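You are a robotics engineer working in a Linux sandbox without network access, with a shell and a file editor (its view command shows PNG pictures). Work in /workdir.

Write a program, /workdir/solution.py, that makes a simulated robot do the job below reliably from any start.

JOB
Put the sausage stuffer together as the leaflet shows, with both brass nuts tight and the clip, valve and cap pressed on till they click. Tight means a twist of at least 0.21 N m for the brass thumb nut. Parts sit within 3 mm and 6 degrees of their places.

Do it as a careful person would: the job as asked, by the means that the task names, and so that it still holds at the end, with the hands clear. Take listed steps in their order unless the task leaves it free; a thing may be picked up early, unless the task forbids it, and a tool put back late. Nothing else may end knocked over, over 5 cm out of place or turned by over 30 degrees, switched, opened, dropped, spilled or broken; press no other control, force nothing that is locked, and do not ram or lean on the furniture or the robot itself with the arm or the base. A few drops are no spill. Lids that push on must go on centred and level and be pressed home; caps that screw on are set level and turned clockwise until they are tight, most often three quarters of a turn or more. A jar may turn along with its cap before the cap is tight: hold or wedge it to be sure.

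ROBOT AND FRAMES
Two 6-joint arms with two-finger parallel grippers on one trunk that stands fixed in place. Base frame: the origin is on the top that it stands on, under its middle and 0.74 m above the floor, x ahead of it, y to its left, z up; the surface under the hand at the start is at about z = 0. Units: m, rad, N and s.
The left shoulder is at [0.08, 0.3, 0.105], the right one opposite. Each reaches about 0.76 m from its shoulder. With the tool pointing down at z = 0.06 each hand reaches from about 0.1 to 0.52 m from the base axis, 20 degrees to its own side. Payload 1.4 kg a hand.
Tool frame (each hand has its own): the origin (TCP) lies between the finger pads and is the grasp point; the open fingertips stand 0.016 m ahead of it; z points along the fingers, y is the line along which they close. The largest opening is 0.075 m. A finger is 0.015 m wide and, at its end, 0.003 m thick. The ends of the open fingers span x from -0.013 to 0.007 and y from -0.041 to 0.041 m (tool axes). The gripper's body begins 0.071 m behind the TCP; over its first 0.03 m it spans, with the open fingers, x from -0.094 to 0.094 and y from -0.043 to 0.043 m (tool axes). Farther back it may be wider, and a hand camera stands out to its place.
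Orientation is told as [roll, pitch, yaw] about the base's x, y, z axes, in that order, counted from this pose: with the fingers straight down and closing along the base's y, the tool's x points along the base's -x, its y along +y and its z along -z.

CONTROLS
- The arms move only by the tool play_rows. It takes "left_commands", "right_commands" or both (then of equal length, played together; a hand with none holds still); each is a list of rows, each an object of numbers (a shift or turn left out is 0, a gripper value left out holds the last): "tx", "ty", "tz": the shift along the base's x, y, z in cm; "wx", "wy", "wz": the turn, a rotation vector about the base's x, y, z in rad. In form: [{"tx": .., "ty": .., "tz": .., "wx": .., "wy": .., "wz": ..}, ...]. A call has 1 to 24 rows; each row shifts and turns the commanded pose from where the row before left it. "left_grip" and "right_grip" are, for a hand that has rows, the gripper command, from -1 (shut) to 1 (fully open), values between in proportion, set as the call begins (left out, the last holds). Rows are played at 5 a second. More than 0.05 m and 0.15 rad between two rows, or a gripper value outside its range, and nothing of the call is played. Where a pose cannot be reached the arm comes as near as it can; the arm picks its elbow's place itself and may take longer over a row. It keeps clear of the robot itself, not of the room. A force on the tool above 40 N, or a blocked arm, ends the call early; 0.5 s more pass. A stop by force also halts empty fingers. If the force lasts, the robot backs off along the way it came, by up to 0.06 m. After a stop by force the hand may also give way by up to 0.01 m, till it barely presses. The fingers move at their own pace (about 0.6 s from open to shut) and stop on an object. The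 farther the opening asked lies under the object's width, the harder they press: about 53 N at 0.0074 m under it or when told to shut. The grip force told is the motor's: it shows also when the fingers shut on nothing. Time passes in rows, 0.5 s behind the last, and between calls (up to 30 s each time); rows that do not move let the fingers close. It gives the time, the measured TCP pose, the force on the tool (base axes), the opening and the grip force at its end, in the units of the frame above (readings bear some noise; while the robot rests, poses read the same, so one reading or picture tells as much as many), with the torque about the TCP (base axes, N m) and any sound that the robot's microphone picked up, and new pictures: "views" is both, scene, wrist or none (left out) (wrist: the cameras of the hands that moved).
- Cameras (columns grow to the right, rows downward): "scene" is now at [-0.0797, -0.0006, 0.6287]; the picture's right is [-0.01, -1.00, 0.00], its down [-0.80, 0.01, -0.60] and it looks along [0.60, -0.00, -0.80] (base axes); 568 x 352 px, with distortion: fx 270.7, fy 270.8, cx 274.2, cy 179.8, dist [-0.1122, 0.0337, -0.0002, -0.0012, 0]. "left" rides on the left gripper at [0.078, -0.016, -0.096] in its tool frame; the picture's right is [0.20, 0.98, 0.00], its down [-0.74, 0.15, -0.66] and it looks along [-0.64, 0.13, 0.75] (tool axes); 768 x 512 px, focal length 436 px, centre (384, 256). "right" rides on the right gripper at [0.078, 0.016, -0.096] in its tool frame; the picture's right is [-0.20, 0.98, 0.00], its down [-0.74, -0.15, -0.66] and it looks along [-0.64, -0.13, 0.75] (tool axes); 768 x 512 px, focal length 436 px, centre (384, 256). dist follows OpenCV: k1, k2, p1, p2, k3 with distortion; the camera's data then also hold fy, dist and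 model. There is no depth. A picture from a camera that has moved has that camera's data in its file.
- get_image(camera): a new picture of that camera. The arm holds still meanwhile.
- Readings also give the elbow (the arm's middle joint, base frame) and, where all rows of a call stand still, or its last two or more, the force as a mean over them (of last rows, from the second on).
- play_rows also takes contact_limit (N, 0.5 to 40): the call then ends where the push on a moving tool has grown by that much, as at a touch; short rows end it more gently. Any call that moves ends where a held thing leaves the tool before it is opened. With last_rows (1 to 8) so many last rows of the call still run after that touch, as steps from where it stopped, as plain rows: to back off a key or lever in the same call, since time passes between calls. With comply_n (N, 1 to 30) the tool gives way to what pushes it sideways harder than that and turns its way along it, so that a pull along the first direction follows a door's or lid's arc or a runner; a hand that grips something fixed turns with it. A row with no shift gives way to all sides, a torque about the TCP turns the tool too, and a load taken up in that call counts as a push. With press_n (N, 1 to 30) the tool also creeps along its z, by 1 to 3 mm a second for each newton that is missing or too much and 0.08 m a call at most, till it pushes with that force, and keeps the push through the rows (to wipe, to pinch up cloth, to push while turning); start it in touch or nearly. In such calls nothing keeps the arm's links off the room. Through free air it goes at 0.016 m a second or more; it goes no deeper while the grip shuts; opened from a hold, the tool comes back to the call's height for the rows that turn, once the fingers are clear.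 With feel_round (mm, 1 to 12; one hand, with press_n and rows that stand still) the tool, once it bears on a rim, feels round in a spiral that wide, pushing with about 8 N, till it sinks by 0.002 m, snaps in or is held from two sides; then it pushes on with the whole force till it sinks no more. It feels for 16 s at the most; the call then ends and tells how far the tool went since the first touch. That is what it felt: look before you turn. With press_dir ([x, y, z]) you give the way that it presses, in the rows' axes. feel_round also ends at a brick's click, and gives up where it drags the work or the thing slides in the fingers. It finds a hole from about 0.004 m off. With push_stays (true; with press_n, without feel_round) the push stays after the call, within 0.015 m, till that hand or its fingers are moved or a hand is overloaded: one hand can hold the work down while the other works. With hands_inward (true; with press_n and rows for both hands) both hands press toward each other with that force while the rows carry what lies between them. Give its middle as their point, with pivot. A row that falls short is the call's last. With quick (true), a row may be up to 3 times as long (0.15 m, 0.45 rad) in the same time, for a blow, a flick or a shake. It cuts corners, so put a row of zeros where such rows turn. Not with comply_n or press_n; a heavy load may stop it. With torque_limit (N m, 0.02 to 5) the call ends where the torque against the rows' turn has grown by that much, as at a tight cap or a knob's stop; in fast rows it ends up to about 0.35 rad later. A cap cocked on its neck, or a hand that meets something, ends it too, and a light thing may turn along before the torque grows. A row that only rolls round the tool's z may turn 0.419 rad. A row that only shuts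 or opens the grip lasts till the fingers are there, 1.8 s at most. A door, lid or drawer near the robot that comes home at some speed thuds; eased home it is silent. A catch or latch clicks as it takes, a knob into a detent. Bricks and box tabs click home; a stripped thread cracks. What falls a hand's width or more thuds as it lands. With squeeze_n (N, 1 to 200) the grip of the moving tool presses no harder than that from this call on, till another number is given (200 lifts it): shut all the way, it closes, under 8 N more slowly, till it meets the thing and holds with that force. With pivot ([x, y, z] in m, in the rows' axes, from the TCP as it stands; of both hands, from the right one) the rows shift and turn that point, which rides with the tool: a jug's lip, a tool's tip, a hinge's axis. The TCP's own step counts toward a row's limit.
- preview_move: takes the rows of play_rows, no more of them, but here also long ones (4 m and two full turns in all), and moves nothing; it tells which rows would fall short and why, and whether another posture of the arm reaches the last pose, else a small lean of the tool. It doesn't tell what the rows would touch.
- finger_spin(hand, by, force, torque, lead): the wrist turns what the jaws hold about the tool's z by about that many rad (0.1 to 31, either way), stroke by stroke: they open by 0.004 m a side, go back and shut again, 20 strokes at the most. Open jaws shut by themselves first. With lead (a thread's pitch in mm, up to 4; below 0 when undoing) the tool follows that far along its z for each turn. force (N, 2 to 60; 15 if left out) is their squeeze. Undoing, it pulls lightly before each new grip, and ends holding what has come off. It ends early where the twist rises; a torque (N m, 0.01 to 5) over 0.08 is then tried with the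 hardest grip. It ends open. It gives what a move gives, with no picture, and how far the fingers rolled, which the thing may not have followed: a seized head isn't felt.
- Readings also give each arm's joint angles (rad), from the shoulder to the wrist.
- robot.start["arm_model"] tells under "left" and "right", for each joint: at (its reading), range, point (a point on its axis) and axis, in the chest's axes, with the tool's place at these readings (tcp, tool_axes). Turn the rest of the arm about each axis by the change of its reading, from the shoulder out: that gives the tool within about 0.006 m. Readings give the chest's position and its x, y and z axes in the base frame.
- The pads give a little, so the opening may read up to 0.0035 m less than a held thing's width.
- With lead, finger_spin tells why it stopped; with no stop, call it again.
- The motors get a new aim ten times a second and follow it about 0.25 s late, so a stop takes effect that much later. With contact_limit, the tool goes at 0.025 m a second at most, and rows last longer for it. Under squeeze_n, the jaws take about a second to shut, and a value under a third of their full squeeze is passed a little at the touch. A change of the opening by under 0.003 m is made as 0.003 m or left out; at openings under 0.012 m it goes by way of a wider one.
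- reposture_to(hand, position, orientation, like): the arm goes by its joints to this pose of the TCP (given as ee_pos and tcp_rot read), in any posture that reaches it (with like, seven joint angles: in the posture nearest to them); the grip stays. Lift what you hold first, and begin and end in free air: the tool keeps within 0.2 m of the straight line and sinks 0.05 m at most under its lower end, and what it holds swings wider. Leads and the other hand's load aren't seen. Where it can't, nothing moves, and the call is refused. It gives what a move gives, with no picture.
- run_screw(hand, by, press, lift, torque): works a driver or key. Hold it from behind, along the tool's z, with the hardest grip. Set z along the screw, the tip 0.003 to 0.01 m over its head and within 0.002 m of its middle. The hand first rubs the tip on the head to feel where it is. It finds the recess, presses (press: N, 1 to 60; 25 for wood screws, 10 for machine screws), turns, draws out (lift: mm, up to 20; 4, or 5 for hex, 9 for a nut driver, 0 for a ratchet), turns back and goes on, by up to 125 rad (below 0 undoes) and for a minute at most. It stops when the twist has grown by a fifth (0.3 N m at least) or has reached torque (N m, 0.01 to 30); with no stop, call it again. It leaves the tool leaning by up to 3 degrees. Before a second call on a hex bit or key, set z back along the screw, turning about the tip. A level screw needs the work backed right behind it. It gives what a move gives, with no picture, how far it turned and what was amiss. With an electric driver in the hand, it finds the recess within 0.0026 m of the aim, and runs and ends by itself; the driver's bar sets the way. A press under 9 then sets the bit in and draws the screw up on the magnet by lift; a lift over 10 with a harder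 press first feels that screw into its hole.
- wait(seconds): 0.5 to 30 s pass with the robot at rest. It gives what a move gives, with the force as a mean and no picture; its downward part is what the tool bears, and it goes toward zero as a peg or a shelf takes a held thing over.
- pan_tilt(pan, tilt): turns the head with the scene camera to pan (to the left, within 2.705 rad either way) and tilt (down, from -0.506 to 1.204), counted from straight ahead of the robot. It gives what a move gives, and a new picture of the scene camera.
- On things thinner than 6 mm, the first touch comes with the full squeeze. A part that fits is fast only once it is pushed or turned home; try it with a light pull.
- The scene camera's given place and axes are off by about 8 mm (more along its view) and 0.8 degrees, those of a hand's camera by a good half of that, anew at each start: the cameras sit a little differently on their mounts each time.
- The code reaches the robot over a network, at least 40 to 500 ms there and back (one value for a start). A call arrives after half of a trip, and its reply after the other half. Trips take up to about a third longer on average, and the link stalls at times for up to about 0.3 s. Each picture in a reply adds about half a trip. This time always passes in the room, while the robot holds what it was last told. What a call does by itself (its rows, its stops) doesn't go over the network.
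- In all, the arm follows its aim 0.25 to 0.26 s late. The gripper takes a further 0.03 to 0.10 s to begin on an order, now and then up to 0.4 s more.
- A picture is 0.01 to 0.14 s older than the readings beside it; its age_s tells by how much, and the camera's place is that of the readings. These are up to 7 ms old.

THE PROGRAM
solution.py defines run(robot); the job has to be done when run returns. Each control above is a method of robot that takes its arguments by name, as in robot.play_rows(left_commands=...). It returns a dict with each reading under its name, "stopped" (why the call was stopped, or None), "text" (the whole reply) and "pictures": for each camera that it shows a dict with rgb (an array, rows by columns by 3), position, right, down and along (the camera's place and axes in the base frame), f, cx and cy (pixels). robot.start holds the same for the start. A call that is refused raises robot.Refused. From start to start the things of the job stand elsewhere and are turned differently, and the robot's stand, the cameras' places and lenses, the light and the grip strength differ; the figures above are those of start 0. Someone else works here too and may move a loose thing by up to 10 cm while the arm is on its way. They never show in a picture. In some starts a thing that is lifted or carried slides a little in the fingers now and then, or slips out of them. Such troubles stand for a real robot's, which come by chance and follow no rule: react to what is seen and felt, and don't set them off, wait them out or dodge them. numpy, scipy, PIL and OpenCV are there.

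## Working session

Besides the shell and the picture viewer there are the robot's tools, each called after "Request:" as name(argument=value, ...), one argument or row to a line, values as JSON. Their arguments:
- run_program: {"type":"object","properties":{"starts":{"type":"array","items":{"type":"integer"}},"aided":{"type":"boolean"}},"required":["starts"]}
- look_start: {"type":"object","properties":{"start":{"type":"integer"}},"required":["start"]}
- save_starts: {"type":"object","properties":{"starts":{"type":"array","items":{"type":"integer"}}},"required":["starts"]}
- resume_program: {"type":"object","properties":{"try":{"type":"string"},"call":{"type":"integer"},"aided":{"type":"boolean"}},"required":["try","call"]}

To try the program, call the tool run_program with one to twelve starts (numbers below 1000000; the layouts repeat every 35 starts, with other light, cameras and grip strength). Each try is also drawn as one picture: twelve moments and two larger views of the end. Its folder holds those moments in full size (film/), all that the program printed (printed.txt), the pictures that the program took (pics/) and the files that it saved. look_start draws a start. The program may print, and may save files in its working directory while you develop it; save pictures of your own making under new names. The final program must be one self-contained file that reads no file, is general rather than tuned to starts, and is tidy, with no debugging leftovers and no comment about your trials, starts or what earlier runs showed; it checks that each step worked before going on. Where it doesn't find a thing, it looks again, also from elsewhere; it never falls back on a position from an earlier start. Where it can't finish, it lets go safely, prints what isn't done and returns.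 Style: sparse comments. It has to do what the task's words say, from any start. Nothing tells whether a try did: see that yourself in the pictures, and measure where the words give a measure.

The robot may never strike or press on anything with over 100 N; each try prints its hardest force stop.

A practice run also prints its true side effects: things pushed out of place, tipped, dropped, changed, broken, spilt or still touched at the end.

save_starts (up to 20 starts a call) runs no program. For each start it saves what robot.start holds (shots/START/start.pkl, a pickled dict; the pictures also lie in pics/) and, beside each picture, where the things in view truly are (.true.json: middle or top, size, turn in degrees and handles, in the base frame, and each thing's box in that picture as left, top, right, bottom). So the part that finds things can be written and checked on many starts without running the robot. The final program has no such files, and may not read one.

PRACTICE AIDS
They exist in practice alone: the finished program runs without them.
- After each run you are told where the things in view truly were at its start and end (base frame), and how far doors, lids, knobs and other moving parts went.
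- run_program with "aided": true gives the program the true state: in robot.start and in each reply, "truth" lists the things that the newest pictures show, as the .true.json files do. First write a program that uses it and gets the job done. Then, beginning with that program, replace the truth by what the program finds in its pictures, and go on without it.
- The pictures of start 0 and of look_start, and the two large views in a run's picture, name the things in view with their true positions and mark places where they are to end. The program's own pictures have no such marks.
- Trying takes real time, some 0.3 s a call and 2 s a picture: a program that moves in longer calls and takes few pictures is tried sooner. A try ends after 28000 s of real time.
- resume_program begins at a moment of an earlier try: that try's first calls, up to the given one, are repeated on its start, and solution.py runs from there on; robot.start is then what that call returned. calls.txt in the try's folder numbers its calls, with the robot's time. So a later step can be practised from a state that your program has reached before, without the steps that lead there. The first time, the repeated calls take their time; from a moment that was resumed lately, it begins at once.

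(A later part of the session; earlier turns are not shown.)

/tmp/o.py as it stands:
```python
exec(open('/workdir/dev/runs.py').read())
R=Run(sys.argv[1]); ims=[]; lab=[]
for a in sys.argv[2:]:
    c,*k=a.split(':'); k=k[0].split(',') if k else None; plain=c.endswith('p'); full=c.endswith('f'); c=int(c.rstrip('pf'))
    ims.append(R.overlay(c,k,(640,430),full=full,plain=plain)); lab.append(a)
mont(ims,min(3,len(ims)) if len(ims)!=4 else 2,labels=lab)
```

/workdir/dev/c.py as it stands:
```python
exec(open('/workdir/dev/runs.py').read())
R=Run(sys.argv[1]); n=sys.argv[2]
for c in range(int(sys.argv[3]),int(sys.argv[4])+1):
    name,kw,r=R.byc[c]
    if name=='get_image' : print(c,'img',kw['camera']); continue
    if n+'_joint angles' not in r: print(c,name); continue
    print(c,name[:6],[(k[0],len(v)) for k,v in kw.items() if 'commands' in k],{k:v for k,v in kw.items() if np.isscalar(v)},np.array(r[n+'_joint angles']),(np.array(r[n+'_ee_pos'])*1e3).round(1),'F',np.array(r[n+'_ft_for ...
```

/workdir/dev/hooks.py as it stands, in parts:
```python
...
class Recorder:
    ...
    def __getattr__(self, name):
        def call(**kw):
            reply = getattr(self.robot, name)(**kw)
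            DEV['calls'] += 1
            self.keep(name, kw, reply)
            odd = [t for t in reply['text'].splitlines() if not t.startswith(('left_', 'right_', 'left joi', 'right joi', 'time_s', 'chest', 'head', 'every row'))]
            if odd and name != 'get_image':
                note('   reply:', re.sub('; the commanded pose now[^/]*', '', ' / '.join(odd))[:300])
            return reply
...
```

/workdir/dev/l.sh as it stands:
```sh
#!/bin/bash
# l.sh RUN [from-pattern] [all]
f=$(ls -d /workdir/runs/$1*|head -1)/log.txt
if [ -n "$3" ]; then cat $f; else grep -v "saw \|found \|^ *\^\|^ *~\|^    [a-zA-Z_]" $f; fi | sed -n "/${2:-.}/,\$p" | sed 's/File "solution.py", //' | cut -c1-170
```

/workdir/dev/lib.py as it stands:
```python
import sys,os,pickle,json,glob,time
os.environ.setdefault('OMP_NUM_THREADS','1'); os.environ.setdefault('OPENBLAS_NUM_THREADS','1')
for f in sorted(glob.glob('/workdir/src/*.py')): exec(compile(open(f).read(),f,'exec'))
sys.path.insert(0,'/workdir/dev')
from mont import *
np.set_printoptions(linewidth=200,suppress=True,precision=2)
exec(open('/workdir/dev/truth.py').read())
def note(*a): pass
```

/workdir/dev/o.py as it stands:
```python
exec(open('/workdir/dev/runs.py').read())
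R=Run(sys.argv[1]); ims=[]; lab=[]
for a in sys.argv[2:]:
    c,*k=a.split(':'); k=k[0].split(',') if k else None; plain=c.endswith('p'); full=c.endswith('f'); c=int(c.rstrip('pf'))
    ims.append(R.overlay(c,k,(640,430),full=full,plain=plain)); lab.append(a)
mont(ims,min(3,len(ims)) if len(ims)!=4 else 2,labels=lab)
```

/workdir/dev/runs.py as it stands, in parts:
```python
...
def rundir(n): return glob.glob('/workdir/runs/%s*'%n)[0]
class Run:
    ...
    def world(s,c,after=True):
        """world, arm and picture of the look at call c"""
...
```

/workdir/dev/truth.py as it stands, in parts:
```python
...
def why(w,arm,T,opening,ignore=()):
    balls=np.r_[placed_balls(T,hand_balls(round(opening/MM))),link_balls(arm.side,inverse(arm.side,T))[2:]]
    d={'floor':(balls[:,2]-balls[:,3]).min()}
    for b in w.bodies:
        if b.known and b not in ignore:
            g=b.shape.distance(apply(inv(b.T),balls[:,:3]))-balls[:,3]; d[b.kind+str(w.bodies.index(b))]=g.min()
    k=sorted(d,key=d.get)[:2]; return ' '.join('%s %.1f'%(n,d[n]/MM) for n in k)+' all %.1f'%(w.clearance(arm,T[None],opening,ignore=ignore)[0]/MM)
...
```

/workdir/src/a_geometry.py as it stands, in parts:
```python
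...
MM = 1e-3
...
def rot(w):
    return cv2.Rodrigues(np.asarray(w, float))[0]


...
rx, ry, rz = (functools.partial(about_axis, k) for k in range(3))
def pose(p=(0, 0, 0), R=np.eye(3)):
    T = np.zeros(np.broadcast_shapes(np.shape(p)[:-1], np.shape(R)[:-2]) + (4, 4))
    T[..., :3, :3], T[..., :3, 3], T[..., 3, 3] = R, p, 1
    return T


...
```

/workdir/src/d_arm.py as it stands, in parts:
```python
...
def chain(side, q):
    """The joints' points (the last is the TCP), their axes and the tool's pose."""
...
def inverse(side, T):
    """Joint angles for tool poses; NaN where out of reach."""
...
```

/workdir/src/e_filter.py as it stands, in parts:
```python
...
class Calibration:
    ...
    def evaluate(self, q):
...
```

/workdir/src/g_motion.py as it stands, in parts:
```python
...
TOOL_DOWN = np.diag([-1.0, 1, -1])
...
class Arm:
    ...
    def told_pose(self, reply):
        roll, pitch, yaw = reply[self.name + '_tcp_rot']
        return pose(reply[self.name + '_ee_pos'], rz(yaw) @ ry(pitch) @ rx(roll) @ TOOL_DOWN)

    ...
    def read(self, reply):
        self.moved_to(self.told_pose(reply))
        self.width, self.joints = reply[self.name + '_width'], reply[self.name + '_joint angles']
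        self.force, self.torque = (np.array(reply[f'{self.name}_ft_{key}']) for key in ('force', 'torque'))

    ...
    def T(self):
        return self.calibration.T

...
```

```bash
cd /workdir; dev/l.sh 019_start12 "= piston" | grep -v "MISSED\|pick \|at grasp"
```

```text
#245 451s ===== piston
#245 451s move piston left False
#255 468s width 20.30 22
#268 488s look piston [0.6 0.2 30.2 | 0.2 -0.4 -0.1]
#271 491s look piston [0.9 -0.1 24.6 | 0.0 -0.3 -0.1]
#274 494s look piston [0.2 -0.5 16.4 | -0.1 -0.0 -0.1]
#274 494s probe False [0.2 -0.5 16.4 | -0.1 -0.0 -0.1] in by 5.58
#275 498s slid False [-0.9 -0.2 0.1 | -0.0 0.3 0.1]
#277 501s pressed 15 [-0.7 0.9 -1.0 | 1.0 -0.5 0.2] 1 [-2.9  2.  -1.9]
#279 501s look piston [-0.5 0.0 0.3 | 0.6 -0.4 0.2]
#283 506s look piston [-0.7 -0.1 0.3 | -0.1 -0.2 1.1]
#285 512s ===== valve
#285 512s move valve right True
#297 540s width 12.50 14
#304 552s put down [-0.37 -0.47 -0.05]
#307 557s move valve right False
#314 572s    reply: stopped in row 3 (right hand): the force on the tool changed by as much as was asked
#316 574s    reply: stopped in row 3 (right hand): the force on the tool changed by as much as was asked
#318 576s    reply: stopped in row 2 (right hand): the force on the tool changed by as much as was asked
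#319 577s TROUBLE the fingers did not get round the valve
#321 579s move valve right False
#329 593s    reply: stopped in row 2 (right hand): the force on the tool changed by as much as was asked
#331 596s    reply: stopped in row 3 (right hand): the force on the tool changed by as much as was asked
#333 598s    reply: stopped in row 1 (right hand): the force on the tool changed by as much as was asked
#334 599s TROUBLE the fingers did not get round the valve
#336 601s move valve right False
#344 615s    reply: stopped in row 3 (right hand): the force on the tool changed by as much as was asked
#346 617s    reply: stopped in row 3 (right hand): the force on the tool changed by as much as was asked
#348 619s    reply: stopped in row 2 (right hand): the force on the tool changed by as much as was asked
#349 620s TROUBLE the fingers did not get round the valve
#351 622s move valve right False
#359 636s    reply: stopped in row 3 (right hand): the force on the tool changed by as much as was asked
#361 638s    reply: stopped in row 3 (right hand): the force on the tool changed by as much as was asked
#363 641s    reply: stopped in row 1 (right hand): the force on the tool changed by as much as was asked
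#364 642s TROUBLE the fingers did not get round the valve
#366 644s move valve right False
#375 660s width 12.50 14
#390 688s look valve [0.2 -0.5 12.2 | 0.1 -0.3 -0.0]
#393 691s look valve [-0.7 0.6 9.4 | 0.2 0.2 -0.0]
#396 695s look valve [-0.1 2.0 5.7 | 1.2 0.6 -0.0]
#396 695s probe False [-0.1 2.0 5.7 | 1.2 0.6 -0.0] in by -0.92
#399 698s look valve [-1.2 1.9 14.0 | 0.1 0.2 0.0]
#402 701s look valve [-0.1 -0.9 6.5 | -0.2 -0.5 0.0]
#403 704s    reply: heard: snap
#405 704s look valve [0.3 0.9 0.8 | 0.5 -0.2 0.0]
#405 704s probe False [0.3 0.9 0.8 | 0.5 -0.2 0.0] in by 3.98
#406 707s slid False [-0.3 0.3 0.3 | 0.2 -0.1 -0.0]
#407 710s    reply: stops so far: 1, the hardest at 41 N / stopped in row 8 (right hand): the force on the tool passed its limit at 41 N (the readings are from after the 
#408 711s    reply: stops so far: 1, the hardest at 41 N
#408 711s pressed 28 [1.0 5.7 4.8 | 6.1 4.4 -0.0] 2 [-2.9 -4.2  2.7]
#410 711s look valve [-0.1 3.5 1.5 | 4.3 5.5 -0.0]
#411 714s    reply: stops so far: 1, the hardest at 41 N
#412 716s    reply: stops so far: 1, the hardest at 41 N
#414 716s look valve [1.8 3.7 -5.5 | 3.3 5.3 -0.0]
#416 723s    reply: stops so far: 1, the hardest at 41 N
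#416 723s ===== yoke
#416 723s move yoke right False
#419 730s    reply: stops so far: 1, the hardest at 41 N
#420 732s    reply: stops so far: 1, the hardest at 41 N
#422 735s    reply: stops so far: 1, the hardest at 41 N
#424 737s    reply: stops so far: 1, the hardest at 41 N
#425 739s    reply: stops so far: 1, the hardest at 41 N
#426 741s    reply: stops so far: 1, the hardest at 41 N
#426 741s width 53.90 53.60
#427 743s    reply: stops so far: 1, the hardest at 41 N
#431 750s    reply: stops so far: 1, the hardest at 41 N
#432 756s    reply: stops so far: 1, the hardest at 41 N
#435 762s    reply: stops so far: 1, the hardest at 41 N
#436 764s    reply: stops so far: 1, the hardest at 41 N
#438 765s    reply: stops so far: 1, the hardest at 41 N
#439 766s    reply: stops so far: 1, the hardest at 41 N
#441 766s look yoke [-1.4 0.8 34.5 | 0.0 -0.1 -0.1]
#442 770s    reply: stops so far: 1, the hardest at 41 N
#444 770s look yoke [-3.6 3.0 35.6 | 0.9 0.7 0.2]
#445 772s    reply: stops so far: 1, the hardest at 41 N / stopped in row 3 (right hand): the force on the tool changed by as much as was asked
#446 773s    reply: stops so far: 1, the hardest at 41 N
#448 773s look yoke [0.3 -1.8 30.7 | -0.4 -0.4 0.4]
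#448 773s probe True [0.3 -1.8 30.7 | -0.4 -0.4 0.4] in by -3.52
#449 776s    reply: stops so far: 1, the hardest at 41 N
#451 776s look yoke [0.6 -0.5 36.2 | -0.1 -0.1 0.1]
#452 779s    reply: stops so far: 1, the hardest at 41 N
#454 779s look yoke [0.6 0.0 26.2 | -0.3 -0.8 -0.1]
#455 782s    reply: stops so far: 1, the hardest at 41 N
#457 782s look yoke [-0.2 0.7 20.7 | -0.0 -0.4 -0.1]
#457 782s probe False [-0.2 0.7 20.7 | -0.0 -0.4 -0.1] in by 6.51
#458 786s    reply: stops so far: 1, the hardest at 41 N
#458 786s slid False [0.3 0.4 -0.5 | 0.2 -0.1 -0.1]
#460 786s look yoke [0.0 0.5 0.4 | 0.3 -0.1 -0.1]
#461 789s    reply: stops so far: 1, the hardest at 41 N
#462 792s    reply: stops so far: 1, the hardest at 41 N
#464 792s look yoke [-0.1 0.6 0.4 | 0.0 -0.3 -0.1]
#466 799s    reply: stops so far: 1, the hardest at 41 N
#467 800s    reply: stops so far: 1, the hardest at 41 N
#467 800s ===== first nut
#467 800s move nut right False
#470 808s    reply: stops so far: 1, the hardest at 41 N
#471 810s    reply: stops so far: 1, the hardest at 41 N
#473 813s    reply: stops so far: 1, the hardest at 41 N
#475 815s    reply: stops so far: 1, the hardest at 41 N
#476 817s    reply: stops so far: 1, the hardest at 41 N
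#477 818s    reply: stops so far: 1, the hardest at 41 N
#477 818s width 27.00 27.40
#478 820s    reply: stops so far: 1, the hardest at 41 N
#482 827s    reply: stops so far: 1, the hardest at 41 N
#483 833s    reply: stops so far: 1, the hardest at 41 N
#484 835s    reply: stops so far: 1, the hardest at 41 N
#487 841s    reply: stops so far: 1, the hardest at 41 N
#489 843s    reply: stops so far: 1, the hardest at 41 N
#490 844s    reply: stops so far: 1, the hardest at 41 N
#492 844s look first nut [-1.6 1.2 29.7 | 0.6 0.5 -0.0]
#493 848s    reply: stops so far: 1, the hardest at 41 N
#495 848s look first nut [-0.8 0.7 18.9 | -0.1 -0.1 -0.0]
#496 851s    reply: stops so far: 1, the hardest at 41 N / stopped in row 4 (right hand): the force on the tool changed by as much as was asked
#497 852s    reply: stops so far: 1, the hardest at 41 N
#499 852s look first nut [-1.0 1.0 16.4 | 0.4 0.3 0.0]
#499 852s probe True [-1.0 1.0 16.4 | 0.4 0.3 0.0] in by 1.25
#500 854s    reply: stops so far: 1, the hardest at 41 N
#501 856s    reply: stops so far: 1, the hardest at 41 N
#503 856s look first nut [0.4 0.5 24.7 | -0.2 -0.3 -0.0]
#504 859s    reply: stops so far: 1, the hardest at 41 N
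#506 859s look first nut [1.2 0.0 17.4 | -0.4 -0.6 -0.0]
#507 862s    reply: stops so far: 1, the hardest at 41 N
#509 862s look first nut [0.1 -0.0 10.2 | -0.2 -0.3 0.0]
#509 862s probe False [0.1 -0.0 10.2 | -0.2 -0.3 0.0] in by 7.53
#510 865s    reply: stops so far: 1, the hardest at 41 N
#510 865s slid False [1.0 0.1 5.1 | 0.5 0.3 -0.0]
#511 867s    reply: stops so far: 1, the hardest at 41 N
#512 868s    reply: stops so far: 1, the hardest at 41 N
#512 868s pressed 5 [1.2 0.8 5.2 | 1.0 0.4 -0.0] 2 [-5. -7. -3.]
#514 868s look first nut [0.1 0.2 7.5 | 0.8 0.4 -0.0]
#514 868s stroke 11 1
#515 872s    reply: stops so far: 1, the hardest at 41 N
#515 872s turned None torque [-0.01 -0.15  0.07] width 27.00 [0.4 0.2 7.2 | 0.1 -0.0 0.0]
#516 872s look [0.4 -0.1 7.2 | -0.0 0.0 0.0] [[0.388, 0.128, 0.171], [0.451, -0.192, 0.019]]
#516 872s stroke 11 1
#517 877s    reply: stops so far: 1, the hardest at 41 N
#518 878s    reply: stops so far: 1, the hardest at 41 N
#519 882s    reply: stops so far: 1, the hardest at 41 N
#519 882s turned None torque [-0.13  0.    0.11] width 26.40 [-0.7 3.0 9.2 | 0.7 -0.0 0.0]
#520 882s look [-0.2 0.6 7.2 | 0.5 0.1 0.0] [[0.388, 0.128, 0.171], [0.451, -0.192, 0.019]]
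#520 882s stroke 11 1
#521 888s    reply: stops so far: 1, the hardest at 41 N
#522 889s    reply: stops so far: 1, the hardest at 41 N
#523 893s    reply: stops so far: 1, the hardest at 41 N
#523 893s turned None torque [-0.16  0.03  0.12] width 27.30 [1.2 -3.3 3.2 | -0.9 -0.7 0.0]
#524 893s look [1.0 -1.1 6.2 | -2.2 -0.7 0.0] [[0.388, 0.128, 0.171], [0.451, -0.192, 0.019]]
#524 893s stroke 11 1
#525 898s    reply: stops so far: 1, the hardest at 41 N
#526 899s    reply: stops so far: 1, the hardest at 41 N
#527 903s    reply: stops so far: 1, the hardest at 41 N
#527 903s turned None torque [-0.14  0.11  0.11] width 27.00 [0.3 -1.0 2.6 | -0.1 -0.6 0.0]
#528 903s look [0.7 0.2 5.8 | -1.2 0.3 0.0] [[0.388, 0.128, 0.171], [0.451, -0.192, 0.019]]
#528 903s stroke 11 1
#529 908s    reply: stops so far: 1, the hardest at 41 N
#530 909s    reply: stops so far: 1, the hardest at 41 N
#531 914s    reply: stops so far: 1, the hardest at 41 N
#531 914s turned None torque [-0.07  0.04  0.1 ] width 27.00 [0.2 -1.3 -1.2 | -0.8 -0.6 0.0]
#532 914s look [0.9 -0.8 1.5 | -1.3 0.3 0.0] [[0.388, 0.128, 0.17], [0.451, -0.192, 0.019]]
#532 914s stroke 11 1
#533 918s    reply: stops so far: 1, the hardest at 41 N
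#534 920s    reply: stops so far: 1, the hardest at 41 N
#535 922s    reply: stops so far: 1, the hardest at 41 N / stopped in row 4 (right hand): the torque grew by the amount asked; the commanded pose is now the measured one
#536 923s    reply: stops so far: 1, the hardest at 41 N
#536 923s turned stopped in row 4 (right hand): the torque grew by the amount asked; the commanded pose is now the measured one torque [ 0.21 -0.18  0.12] width 27.00 [-2
#537 923s look [-1.6 -0.1 5.6 | 0.3 3.2 -0.0] [[0.388, 0.128, 0.17], [0.451, -0.192, 0.019]]
#538 924s    reply: stops so far: 1, the hardest at 41 N
#539 927s    reply: stops so far: 1, the hardest at 41 N
#541 927s look first nut [-1.2 0.0 6.7 | 0.1 0.8 -0.0]
#543 935s    reply: stops so far: 1, the hardest at 41 N
```

```bash
cd /workdir; sed -i "s/'head', 'every row'))/'head', 'every row', 'stops so far'))/" dev/hooks.py; for s in 5 3; do dev/l.sh 019_start$s "= valve" | grep -v "MISSED\|pick \|at grasp\|stops so far\|stroke\|look yoke" | cut -c1-150; done; dev/l.sh 019_start9 "= piston" | tail -12
```

```text
#289 486s ===== valve
#289 486s move valve right True
#301 518s width 12.50 14
#309 532s    reply: stopped in row 5 (right hand): the force on the tool changed by as much as was asked
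#310 533s put down [1.88 1.48 2.14]
#313 537s move valve right False
#325 567s width 12.50 14
#341 602s look valve [0.9 0.0 13.6 | -0.4 0.1 0.0]
#344 605s look valve [0.8 -0.4 8.0 | -0.2 -0.3 0.0]
#345 608s    reply: stopped in row 7 (right hand): the force on the tool changed by as much as was asked
#348 610s look valve [0.2 0.6 4.4 | 1.1 -0.6 -0.0]
#348 610s probe True [0.2 0.6 4.4 | 1.1 -0.6 -0.0] in by 0.42
#351 612s look valve [2.6 -1.3 11.4 | 0.3 0.1 -0.0]
#354 616s look valve [0.1 0.6 8.8 | -0.3 -0.2 -0.0]
#357 620s look valve [0.7 1.8 4.7 | 0.6 -0.1 -0.0]
#357 620s probe False [0.7 1.8 4.7 | 0.6 -0.1 -0.0] in by 0.09
#358 639s    reply: the right tool went since the first touch: [0.0003, 0.0, -0.0041]
#359 640s felt [0.0 3.4 1.9 | 7.3 2.1 -0.0]
#360 641s slid False [-1.0 3.7 2.3 | 1.1 0.4 -0.0]
#361 644s    reply: heard: snap
#362 645s pressed 28 [6.0 16.2 -0.5 | 6.8 -1.0 -0.0] 2 [-7.9 -2.1  9.6]
#364 645s look valve [4.0 12.4 1.7 | -1.8 0.9 -0.0]
#368 651s look valve [-0.1 1.8 -0.9 | -0.0 0.9 -0.0]
#371 662s ===== yoke
#371 662s move yoke left False
#387 693s width 53.80 53.60
#404 716s    reply: stopped in row 3 (left hand): the force on the tool changed by as much as was asked
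#407 718s probe True [-0.4 -3.5 28.1 | -0.5 0.6 -0.2] in by -0.92
#417 728s probe False [-0.7 -0.8 19.8 | -0.2 0.9 -0.1] in by 7.38
#418 732s slid False [0.9 0.6 -0.5 | 0.1 -0.0 0.3]
#426 744s ===== first nut
#426 744s move nut right False
#439 769s width 26.10 27.40
#453 790s look first nut [-0.1 1.8 23.4 | -0.3 -0.3 -0.0]
#456 794s look first nut [-0.2 0.6 20.5 | 0.1 -0.0 -0.0]
#457 797s    reply: stopped in row 8 (right hand): the force on the tool changed by as much as was asked
#460 798s look first nut [-4.1 4.2 22.5 | 1.3 0.9 0.0]
#460 798s probe True [-4.1 4.2 22.5 | 1.3 0.9 0.0] in by -4.85
#464 802s look first nut [-0.5 1.3 25.6 | 0.1 -0.3 0.0]
#467 806s look first nut [0.2 0.9 20.2 | 0.1 -0.4 0.0]
#470 809s look first nut [-0.7 3.2 16.0 | 3.1 2.0 -0.0]
#470 809s probe False [-0.7 3.2 16.0 | 3.1 2.0 -0.0] in by 1.61
#471 820s    reply: the right tool went since the first touch: [-0.0035, -0.0006, -0.0078] / stopped in row 3 (right hand): it sank and bears again, o
#472 821s felt [-0.8 1.4 10.6 | 7.8 4.9 -0.0]
#473 823s    reply: stopped in row 5 (right hand): the force on the tool changed by as much as was asked
#474 824s slid True [-0.2 1.6 10.5 | 2.9 1.5 -0.0]
#476 827s pressed 5 [0.5 2.3 10.0 | 3.5 1.6 -0.0] 2 [-0.1  1.4  0.9]
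#478 827s look first nut [0.5 0.2 7.7 | -0.9 -1.1 0.0]
#479 831s    reply: stopped in row 5 (right hand): the torque grew by the amount asked; the commanded pose is now the measured one
#480 832s turned stopped in row 5 (right hand): the torque grew by the amount asked; the commanded pose is now the measured one torque [ 0.15 -0.1   0
#481 832s look [0.5 0.3 7.4 | -0.4 -1.3 0.0] [[0.436, 0.023, 0.171], [0.603, -0.351, 0.009]]
#485 837s look first nut [0.3 0.6 7.6 | 0.4 -0.3 0.0]
#277 460s ===== valve
#277 460s move valve right True
#290 490s width 12.90 14
#297 501s put down [-0.21 -0.57  0.1 ]
#300 505s move valve right False
#307 525s TROUBLE the valve is not where it was
#309 527s move valve right False
#318 543s width 12.90 14
#333 569s look valve [-2.3 -1.6 12.8 | 0.1 0.8 0.0]
#336 572s look valve [-1.1 0.0 7.2 | -0.3 -0.1 -0.0]
#337 574s    reply: stopped in row 3 (right hand): the force on the tool changed by as much as was asked
#340 575s look valve [-1.1 -0.7 0.5 | -0.4 -0.3 0.0]
#340 575s probe True [-1.1 -0.7 0.5 | -0.4 -0.3 0.0] in by 4.34
#341 578s slid False [-0.2 1.2 0.2 | 0.4 -0.3 -0.0]
#343 581s pressed 28 [3.7 11.2 -1.0 | 7.4 -0.8 -0.0] 1 [-7.5 -6.5  1.6]
#345 581s look valve [1.9 8.0 -0.5 | 9.7 -1.1 -0.0]
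#349 587s look valve [4.2 7.6 -0.3 | 6.9 -0.1 -0.0]
#351 594s ===== yoke
#351 594s move yoke right False
#363 613s width 43.70 43.80
#382 643s    reply: stopped in row 6 (right hand): the force on the tool changed by as much as was asked
#385 644s probe True [0.4 -0.5 22.9 | -0.3 -0.2 0.1] in by 4.30
#386 646s    reply: stopped in row 3 (right hand): the force on the tool changed by as much as was asked
#387 647s slid True [2.1 -0.6 16.4 | -0.6 -0.8 -0.1]
#390 650s    reply: right hand out of reach, approached as far as the arm can: row 1 (row 1: the arm can't take that pose from this posture; short by 
#397 663s ===== first nut
#397 663s move nut left False
#411 691s width 26.90 27.40
#426 715s look first nut [-0.6 0.5 26.7 | 0.2 -0.0 0.0]
#429 718s look first nut [-0.3 0.5 19.2 | -0.2 0.2 0.0]
#432 722s look first nut [-0.2 0.0 11.1 | -0.5 0.2 -0.0]
#432 722s probe False [-0.2 0.0 11.1 | -0.5 0.2 -0.0] in by 6.60
#433 725s    reply: stopped in row 5 (left hand): the force on the tool changed by as much as was asked
#434 726s slid True [-0.2 0.0 11.0 | -1.1 0.1 0.0]
#436 729s pressed 5 [-0.2 0.3 11.6 | -2.0 -0.1 -0.0] 1 [-8.4  3.6 -5.5]
#438 729s look first nut [-13.8 -15.2 10.0 | -2.7 -0.3 -0.0]
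#439 735s turned None torque [ 0.32 -0.49  0.08] width 27.30 [-12.3 -14.5 7.1 | -4.4 2.6 -0.0]
#440 735s look [0.6 -0.6 8.8 | -2.8 2.1 0.0] [[0.459, 0.126, 0.171], [0.433, -0.227, 0.019]]
#443 750s turned None torque [ 0.05 -0.04  0.09] width 26.50 [3.2 0.8 10.5 | -0.7 -1.5 0.0]
#444 750s look [3.5 -0.3 9.5 | -0.1 -0.9 0.0] [[0.459, 0.126, 0.171], [0.433, -0.227, 0.019]]
#447 761s turned None torque [0.09 0.12 0.12] width 26.90 [-0.5 0.1 6.6 | -0.8 -0.2 0.0]
#448 761s look [-0.8 -0.1 7.0 | -0.7 -0.3 0.0] [[0.459, 0.126, 0.171], [0.433, -0.227, 0.019]]
#451 773s turned None torque [0.08 0.16 0.09] width 26.90 [-2.9 -0.2 2.4 | -0.7 0.8 0.0]
#452 773s look [-3.8 1.1 4.8 | -0.5 -0.4 0.0] [[0.459, 0.126, 0.17], [0.433, -0.227, 0.019]]
#455 785s turned None torque [0.1  0.2  0.09] width 26.90 [-2.3 -0.1 2.5 | -0.6 0.6 0.0]
#456 785s look [-3.2 0.7 4.7 | -0.8 -0.5 0.0] [[0.459, 0.126, 0.17], [0.433, -0.227, 0.019]]
#459 798s turned None torque [0.08 0.19 0.09] width 26.90 [-1.7 0.2 1.8 | -0.4 0.2 0.0]
#460 798s look [-2.8 0.9 4.4 | -0.2 -0.9 0.0] [[0.459, 0.126, 0.169], [0.433, -0.227, 0.019]]
#463 812s turned None torque [-0.03 -0.17  0.09] width 26.90 [-1.6 0.5 1.0 | -0.5 0.6 0.0]
#464 812s look [-2.9 1.0 3.9 | 0.1 -0.9 0.0] [[0.459, 0.126, 0.169], [0.433, -0.227, 0.019]]
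#467 820s    reply: stopped in row 4 (left hand): the torque grew by the amount asked; the commanded pose is now the measured one
#468 821s turned stopped in row 4 (left hand): the torque grew by the amount asked; the commanded pose is now the measured one torque [0.1  0.05 0.08]
#469 821s look [-1.2 -0.5 3.8 | -2.0 -1.8 0.0] [[0.459, 0.126, 0.169], [0.433, -0.227, 0.019]]
#473 826s look first nut [-0.2 -0.4 5.8 | -1.3 -0.5 0.0]
During handling of the above exception, another exception occurred:

Traceback (most recent call last):
<run_path>.Trouble: a pose is out of reach
```

```bash
cd /workdir; dev/l.sh 019_start12 "#307 " | grep -v "stops so" | head -12; python3 dev/c.py 019_start12 right 311 319 | cut -c1-220; dev/l.sh 019_start9 "= piston" | head -8;  python3 - <<'E'
exec(open('/workdir/dev/runs.py').read())
R=Run('019_start12'); w,arm,pic=R.world(313 if 313 in R.looks else max(c for c in R.looks if c<=313)); 
for c in (315,317):
    r=R.byc[c][2]; T=arm.calibration.evaluate(inverse(-1,arm.told_pose(r))).T; print(why(w,arm,T,r['right_width']),T[:3,2],T[:3,3])
print([t for t in R.byc[537][2]['truth'] if 'nut' in t['name'] or 'valve' in t['name']])
R=Run('019_start3')
for c in (336,340,349): print([ (t['centre'],t.get('tilt')) for t in R.byc[c][2]['truth'] if 'valve' in t['name'] or 'piston' in t['name']], R.world(c)[0]['valve'].middle/MM, R.world(c)[0]['piston'].middle/MM)
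E
python3 dev/o.py 019_start3 320:valve 335:valve,piston 336:valve,piston 339:valve,piston 340:valve,piston 349:valve,piston
```

```text
#307 557s move valve right False
#311 567s pick valve [-0.0 0.1 0.0 | 0.2 0.0 -0.2] opening 21.00
#313 569s pick valve [-0.0 0.0 0.1 | 0.1 0.0 -0.1] opening 21.00
#314 572s    reply: stopped in row 3 (right hand): the force on the tool changed by as much as was asked
#316 574s    reply: stopped in row 3 (right hand): the force on the tool changed by as much as was asked
#318 576s    reply: stopped in row 2 (right hand): the force on the tool changed by as much as was asked
#319 577s at grasp [-4.74 -0.11 16.87]
#319 577s TROUBLE the fingers did not get round the valve
#321 579s move valve right False
#325 588s pick valve [-0.0 -0.1 0.0 | -0.0 0.1 0.0] opening 21.00
#328 591s pick valve [0.5 -0.4 0.5 | 0.1 -0.0 -0.2] opening 21.00
#329 593s    reply: stopped in row 2 (right hand): the force on the tool changed by as much as was asked
311 img right
312 play_r [('r', 7)] {} [-0.76  0.43  0.    1.94  0.99  0.91  1.31] [ 368.5 -404.1   38.8] F [-0.5  0.8  1.6] T [-0.08  0.04  0.05] 
313 img right
314 play_r [('r', 4)] {'contact_limit': 12} [-0.74  0.43  0.    1.96  0.95  0.91  1.33] [ 371.3 -399.8   33.7] F [-0.8  2.5  1.4] T [-0.11  0.07 -0.05] S
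315 repost [] {'hand': 'right'} [-0.73  0.43  0.    1.96  0.95  0.91  1.33] [ 372.1 -398.6   33.6] F [-3.8  3.4  1.9] T [-0.05  0.03 -0.01] 
316 play_r [('r', 8)] {'contact_limit': 12} [-0.73  0.43  0.    1.96  0.95  0.91  1.34] [ 373.  -397.8   33.3] F [-3.2  4.1  1.3] T [-0.16  0.06 -0.01] S
317 repost [] {'hand': 'right'} [-0.73  0.43  0.    1.96  0.95  0.91  1.34] [ 373.3 -397.    33.6] F [ 0.4 -1.1  2.8] T [-0.21  0.15 -0.01] 
318 play_r [('r', 4)] {'contact_limit': 12} [-0.72  0.43  0.    1.96  0.94  0.91  1.35] [ 374.4 -396.    33.1] F [-3.2  3.9  2.9] T [-0.36  0.13 -0.02] S
319 repost [] {'hand': 'right'} [-0.72  0.43  0.    1.96  0.94  0.91  1.35] [ 374.6 -395.5   33.2] F [-2.4  0.2  3.4] T [-0.32  0.18 -0.04] 
#228 377s ===== piston
#228 377s move piston left False
#232 387s TROUBLE a pose is out of reach
#234 389s move piston left False
#235 389s TROUBLE a pose is out of reach
#237 392s move piston left False
#238 392s TROUBLE a pose is out of reach
#240 395s move piston left False
valve14 10.3 floor 18.4 all 10.3 [ 0.32  0.55 -0.77] [ 0.37 -0.4   0.04]
valve14 10.3 floor 18.7 all 10.3 [ 0.32  0.55 -0.77] [ 0.37 -0.4   0.04]
[{'name': 'air valve', 'centre': [0.394, 0.035, 0.112], 'size': [0.014, 0.014, 0.02], 'yaw': -178.0, 'tilt': 2, 'foot_top_z': [0.101, 0.122]}, {'name': 'brass thumb nut', 'centre': [0.388, 0.128, 0.17], 'size': [0.028, 0.028, 0.018], 'yaw': 170.0, 'tilt': 0, 'foot_top_z': [0.161, 0.179]}, {'name': 'brass thumb nut', 'centre': [0.451, -0.192, 0.019], 'size': [0.028, 0.028, 0.018], 'yaw': -19.0, 'tilt': 0, 'foot_top_z': [0.01, 0.028]}]
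[([0.457, 0.056, 0.106], 0), ([0.455, 0.033, 0.124], 173)] [455.92  32.44 118.12] [457.16  55.76 105.57]
[([0.457, 0.056, 0.106], 0), ([0.455, 0.033, 0.117], 173)] [455.2   32.49 111.36] [457.15  55.74 105.56]
[([0.457, 0.056, 0.106], 0), ([0.46, 0.027, 0.116], 180)] [461.05  27.09 111.88] [456.93  56.18 106.23]
```

View /tmp/m.png

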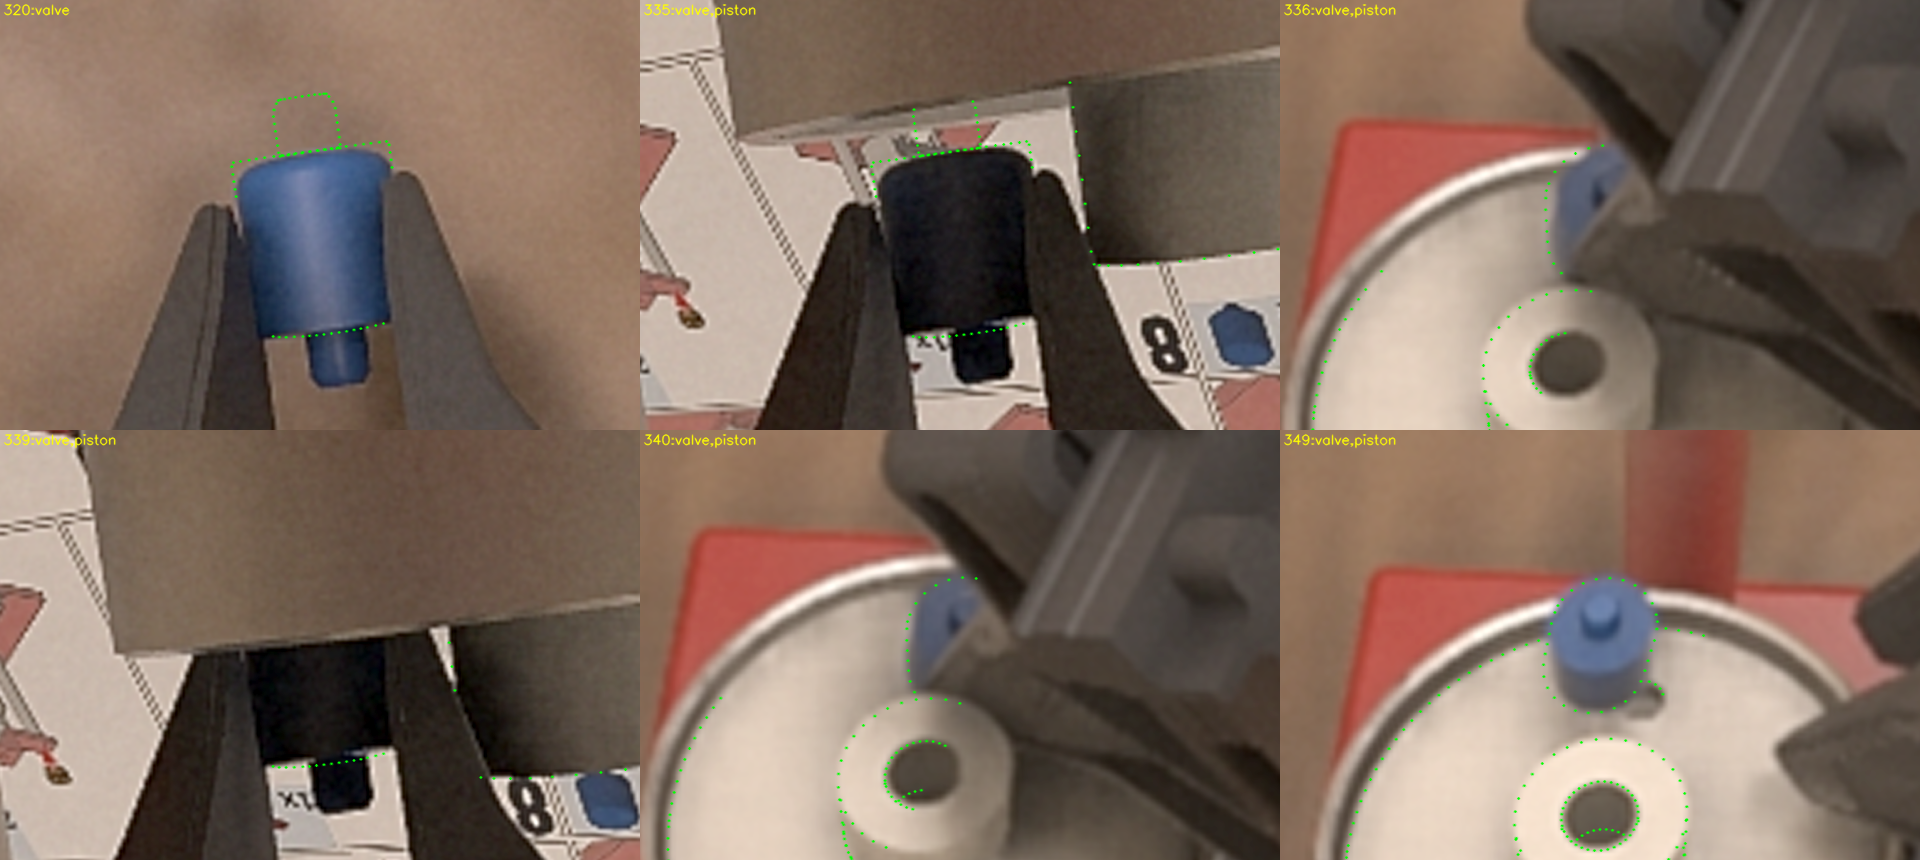

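```bash
cd /workdir; cat > /tmp/t.py <<'E'
exec(open('/workdir/dev/runs.py').read())
def told(r,n):
    a,b,c=r[n+'_tcp_rot']; return pose(r[n+'_ee_pos'],rz(c)@ry(b)@rx(a)@TOOL_DOWN)
X=[];Y=[];Tm=[]
for d in ('019_start12','019_start5','019_start3','019_start9','017_start5'):
    log=pickle.load(open(rundir(d)+'/log.pkl','rb')); C={n:told(log[0][3],n) for n in('left','right')}; x=[];y=[]
    for c,name,kw,r in log[1:]:
        if name=='reposture_to': n=kw['hand']; C[n]=told({n+'_tcp_rot':kw['orientation'],n+'_ee_pos':kw['position']},n)
        if name!='play_rows': continue
        for n,side in (('left',1),('right',-1)):
            if n+'_commands' not in kw: continue
            for row in kw[n+'_commands']: C[n]=pose(C[n][:3,3]+np.array([row.get(k,0) for k in('tx','ty','tz')])/100,rot([row.get(k,0) for k in('wx','wy','wz')])@C[n][:3,:3])
            if r['stopped'] or 'press_n' in kw or 'out of reach' in r['text']: continue
            q=inverse(side,told(r,n)); P,A,T=chain(side,q); F=np.array(r[n+'_ft_force']); M=np.array(r[n+'_ft_torque'])
            x.append(inverse(side,C[n])-q); y.append((A*(np.cross(P[6]-P[:6],F)+M)).sum(1))
    x=np.array(x);y=np.array(y); ok=np.isfinite(x).all(1)&(abs(x).max(1)<.12); x=x[ok];y=y[ok]
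    print(d,len(x),np.array([np.polyfit(x[:,j],y[:,j],1)[0] for j in range(6)]),np.array([np.corrcoef(x[:,j],y[:,j])[0,1] for j in range(6)]),np.array([np.std(y[:,j]-np.polyval(np.polyfit(x[:,j],y[:,j],1),x[:,j])) for j in range(6)]),y.std(0))
    X.append(x);Y.append(y)
X=np.concatenate(X);Y=np.concatenate(Y)
for j in range(6):
    k=np.argsort(-abs(X[:,j]))[:12]; print(j,(X[k,j]*1e3).round(),Y[k,j])
E
python3 /tmp/t.py
```

```text
019_start12 243 [ -8.68 -63.14 -50.02  10.75  -2.86  -4.81] [-0.08 -0.3  -0.35  0.17 -0.19 -0.38] [0.52 1.23 1.3  0.95 0.18 0.12] [0.52 1.29 1.39 0.96 0.18 0.13]
019_start5 209 [ -0.53 -31.55 -17.58   9.1   -3.57  -1.75] [-0.01 -0.19 -0.11  0.13 -0.24 -0.16] [0.48 1.1  1.5  1.09 0.2  0.15] [0.48 1.12 1.51 1.1  0.21 0.16]
019_start3 222 [ -8.08 -10.21  -6.4    5.66  -3.92  -6.06] [-0.1  -0.13 -0.09  0.13 -0.28 -0.47] [0.49 0.89 1.32 0.97 0.2  0.14] [0.49 0.9  1.32 0.98 0.21 0.16]
019_start9 107 [ -3.51 -52.73 -21.97  10.02  -1.94  -3.97] [-0.05 -0.43 -0.13  0.2  -0.14 -0.41] [0.34 0.88 1.29 0.85 0.14 0.11] [0.34 0.98 1.3  0.87 0.14 0.12]
017_start5 52 [ -18.33 -196.22  -70.25   -5.07    2.64   -6.05] [-0.18 -0.62 -0.33 -0.08  0.13 -0.54] [0.25 1.22 1.34 0.72 0.15 0.11] [0.25 1.56 1.42 0.72 0.15 0.13]
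0 [ 47.  45.  35.  32.  32.  25.  23.  21.  21. -20.  19. -19.] [ 0.41  0.47  0.05 -0.34  0.43  0.19  0.25  0.43  0.36  0.39 -0.04  0.31]
1 [55. 52. 52. 44. 41. 37. 36. 34. 33. 32. 32. 32.] [-0.52  1.23 -0.63  1.54 -0.48 -0.29  0.74 -0.42 -0.22 -0.82 -0.89  0.06]
2 [-92. -92. -85. -77. -77. -69. -69. -62. -61. -61. -60. -55.] [-0.2   2.68 -0.39  2.51 -1.41 -0.19 -1.99  1.11  0.62  1.22  0.87 -0.85]
3 [-66. -66. -66.  63. -62. -61. -59. -59. -59. -59.  57. -57.] [ 3.09 -1.64  0.31  2.13 -0.63  0.56 -1.73 -0.35 -1.01  0.04  0.63 -2.42]
4 [ 70. -63.  52.  47.  46. -45.  44.  43. -42.  41. -38. -37.] [-0.26  0.66 -0.21 -0.07 -0.21  0.95 -0.02 -0.2  -0.07 -0.27  0.88 -0.16]
5 [-64. -56.  42.  37.  37. -37. -37. -36. -36. -36. -35. -35.] [ 0.09  0.03 -0.19 -0.25  0.05 -0.03  0.11 -0.21  0.1  -0.3  -0.09 -0.21]
```

```bash
cd /workdir; ls; wc -l src/*.py dev/*.py
```

```text
build.py
dev
pics
runs
shots
solution.py
src
start0
tab.py
   241 src/a_geometry.py
   131 src/b_shapes.py
   101 src/d_arm.py
   160 src/e_filter.py
   275 src/f_vision.py
   158 src/g_motion.py
   167 src/h_world.py
     4 src/i_find.py
   319 src/j_plan.py
    51 src/k_steps.py
   270 src/m_handle.py
    51 src/n_job.py
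    94 dev/ba.py
    77 dev/base0.py
     7 dev/c.py
    33 dev/colours.py
    50 dev/dim.py
    18 dev/eng.py
    17 dev/feas.py
    28 dev/fit_fingers.py
    16 dev/fit_frame.py
    35 dev/fit_kin.py
    32 dev/fit_parts.py
    30 dev/fitfk.py
   178 dev/hooks.py
    20 dev/j.py
     8 dev/lib.py
    14 dev/mont.py
     6 dev/o.py
    15 dev/offline.py
    53 dev/runs.py
    68 dev/shapes_p.py
     8 dev/sub.py
    15 dev/tab.py
    40 dev/truth.py
  2790 total
```

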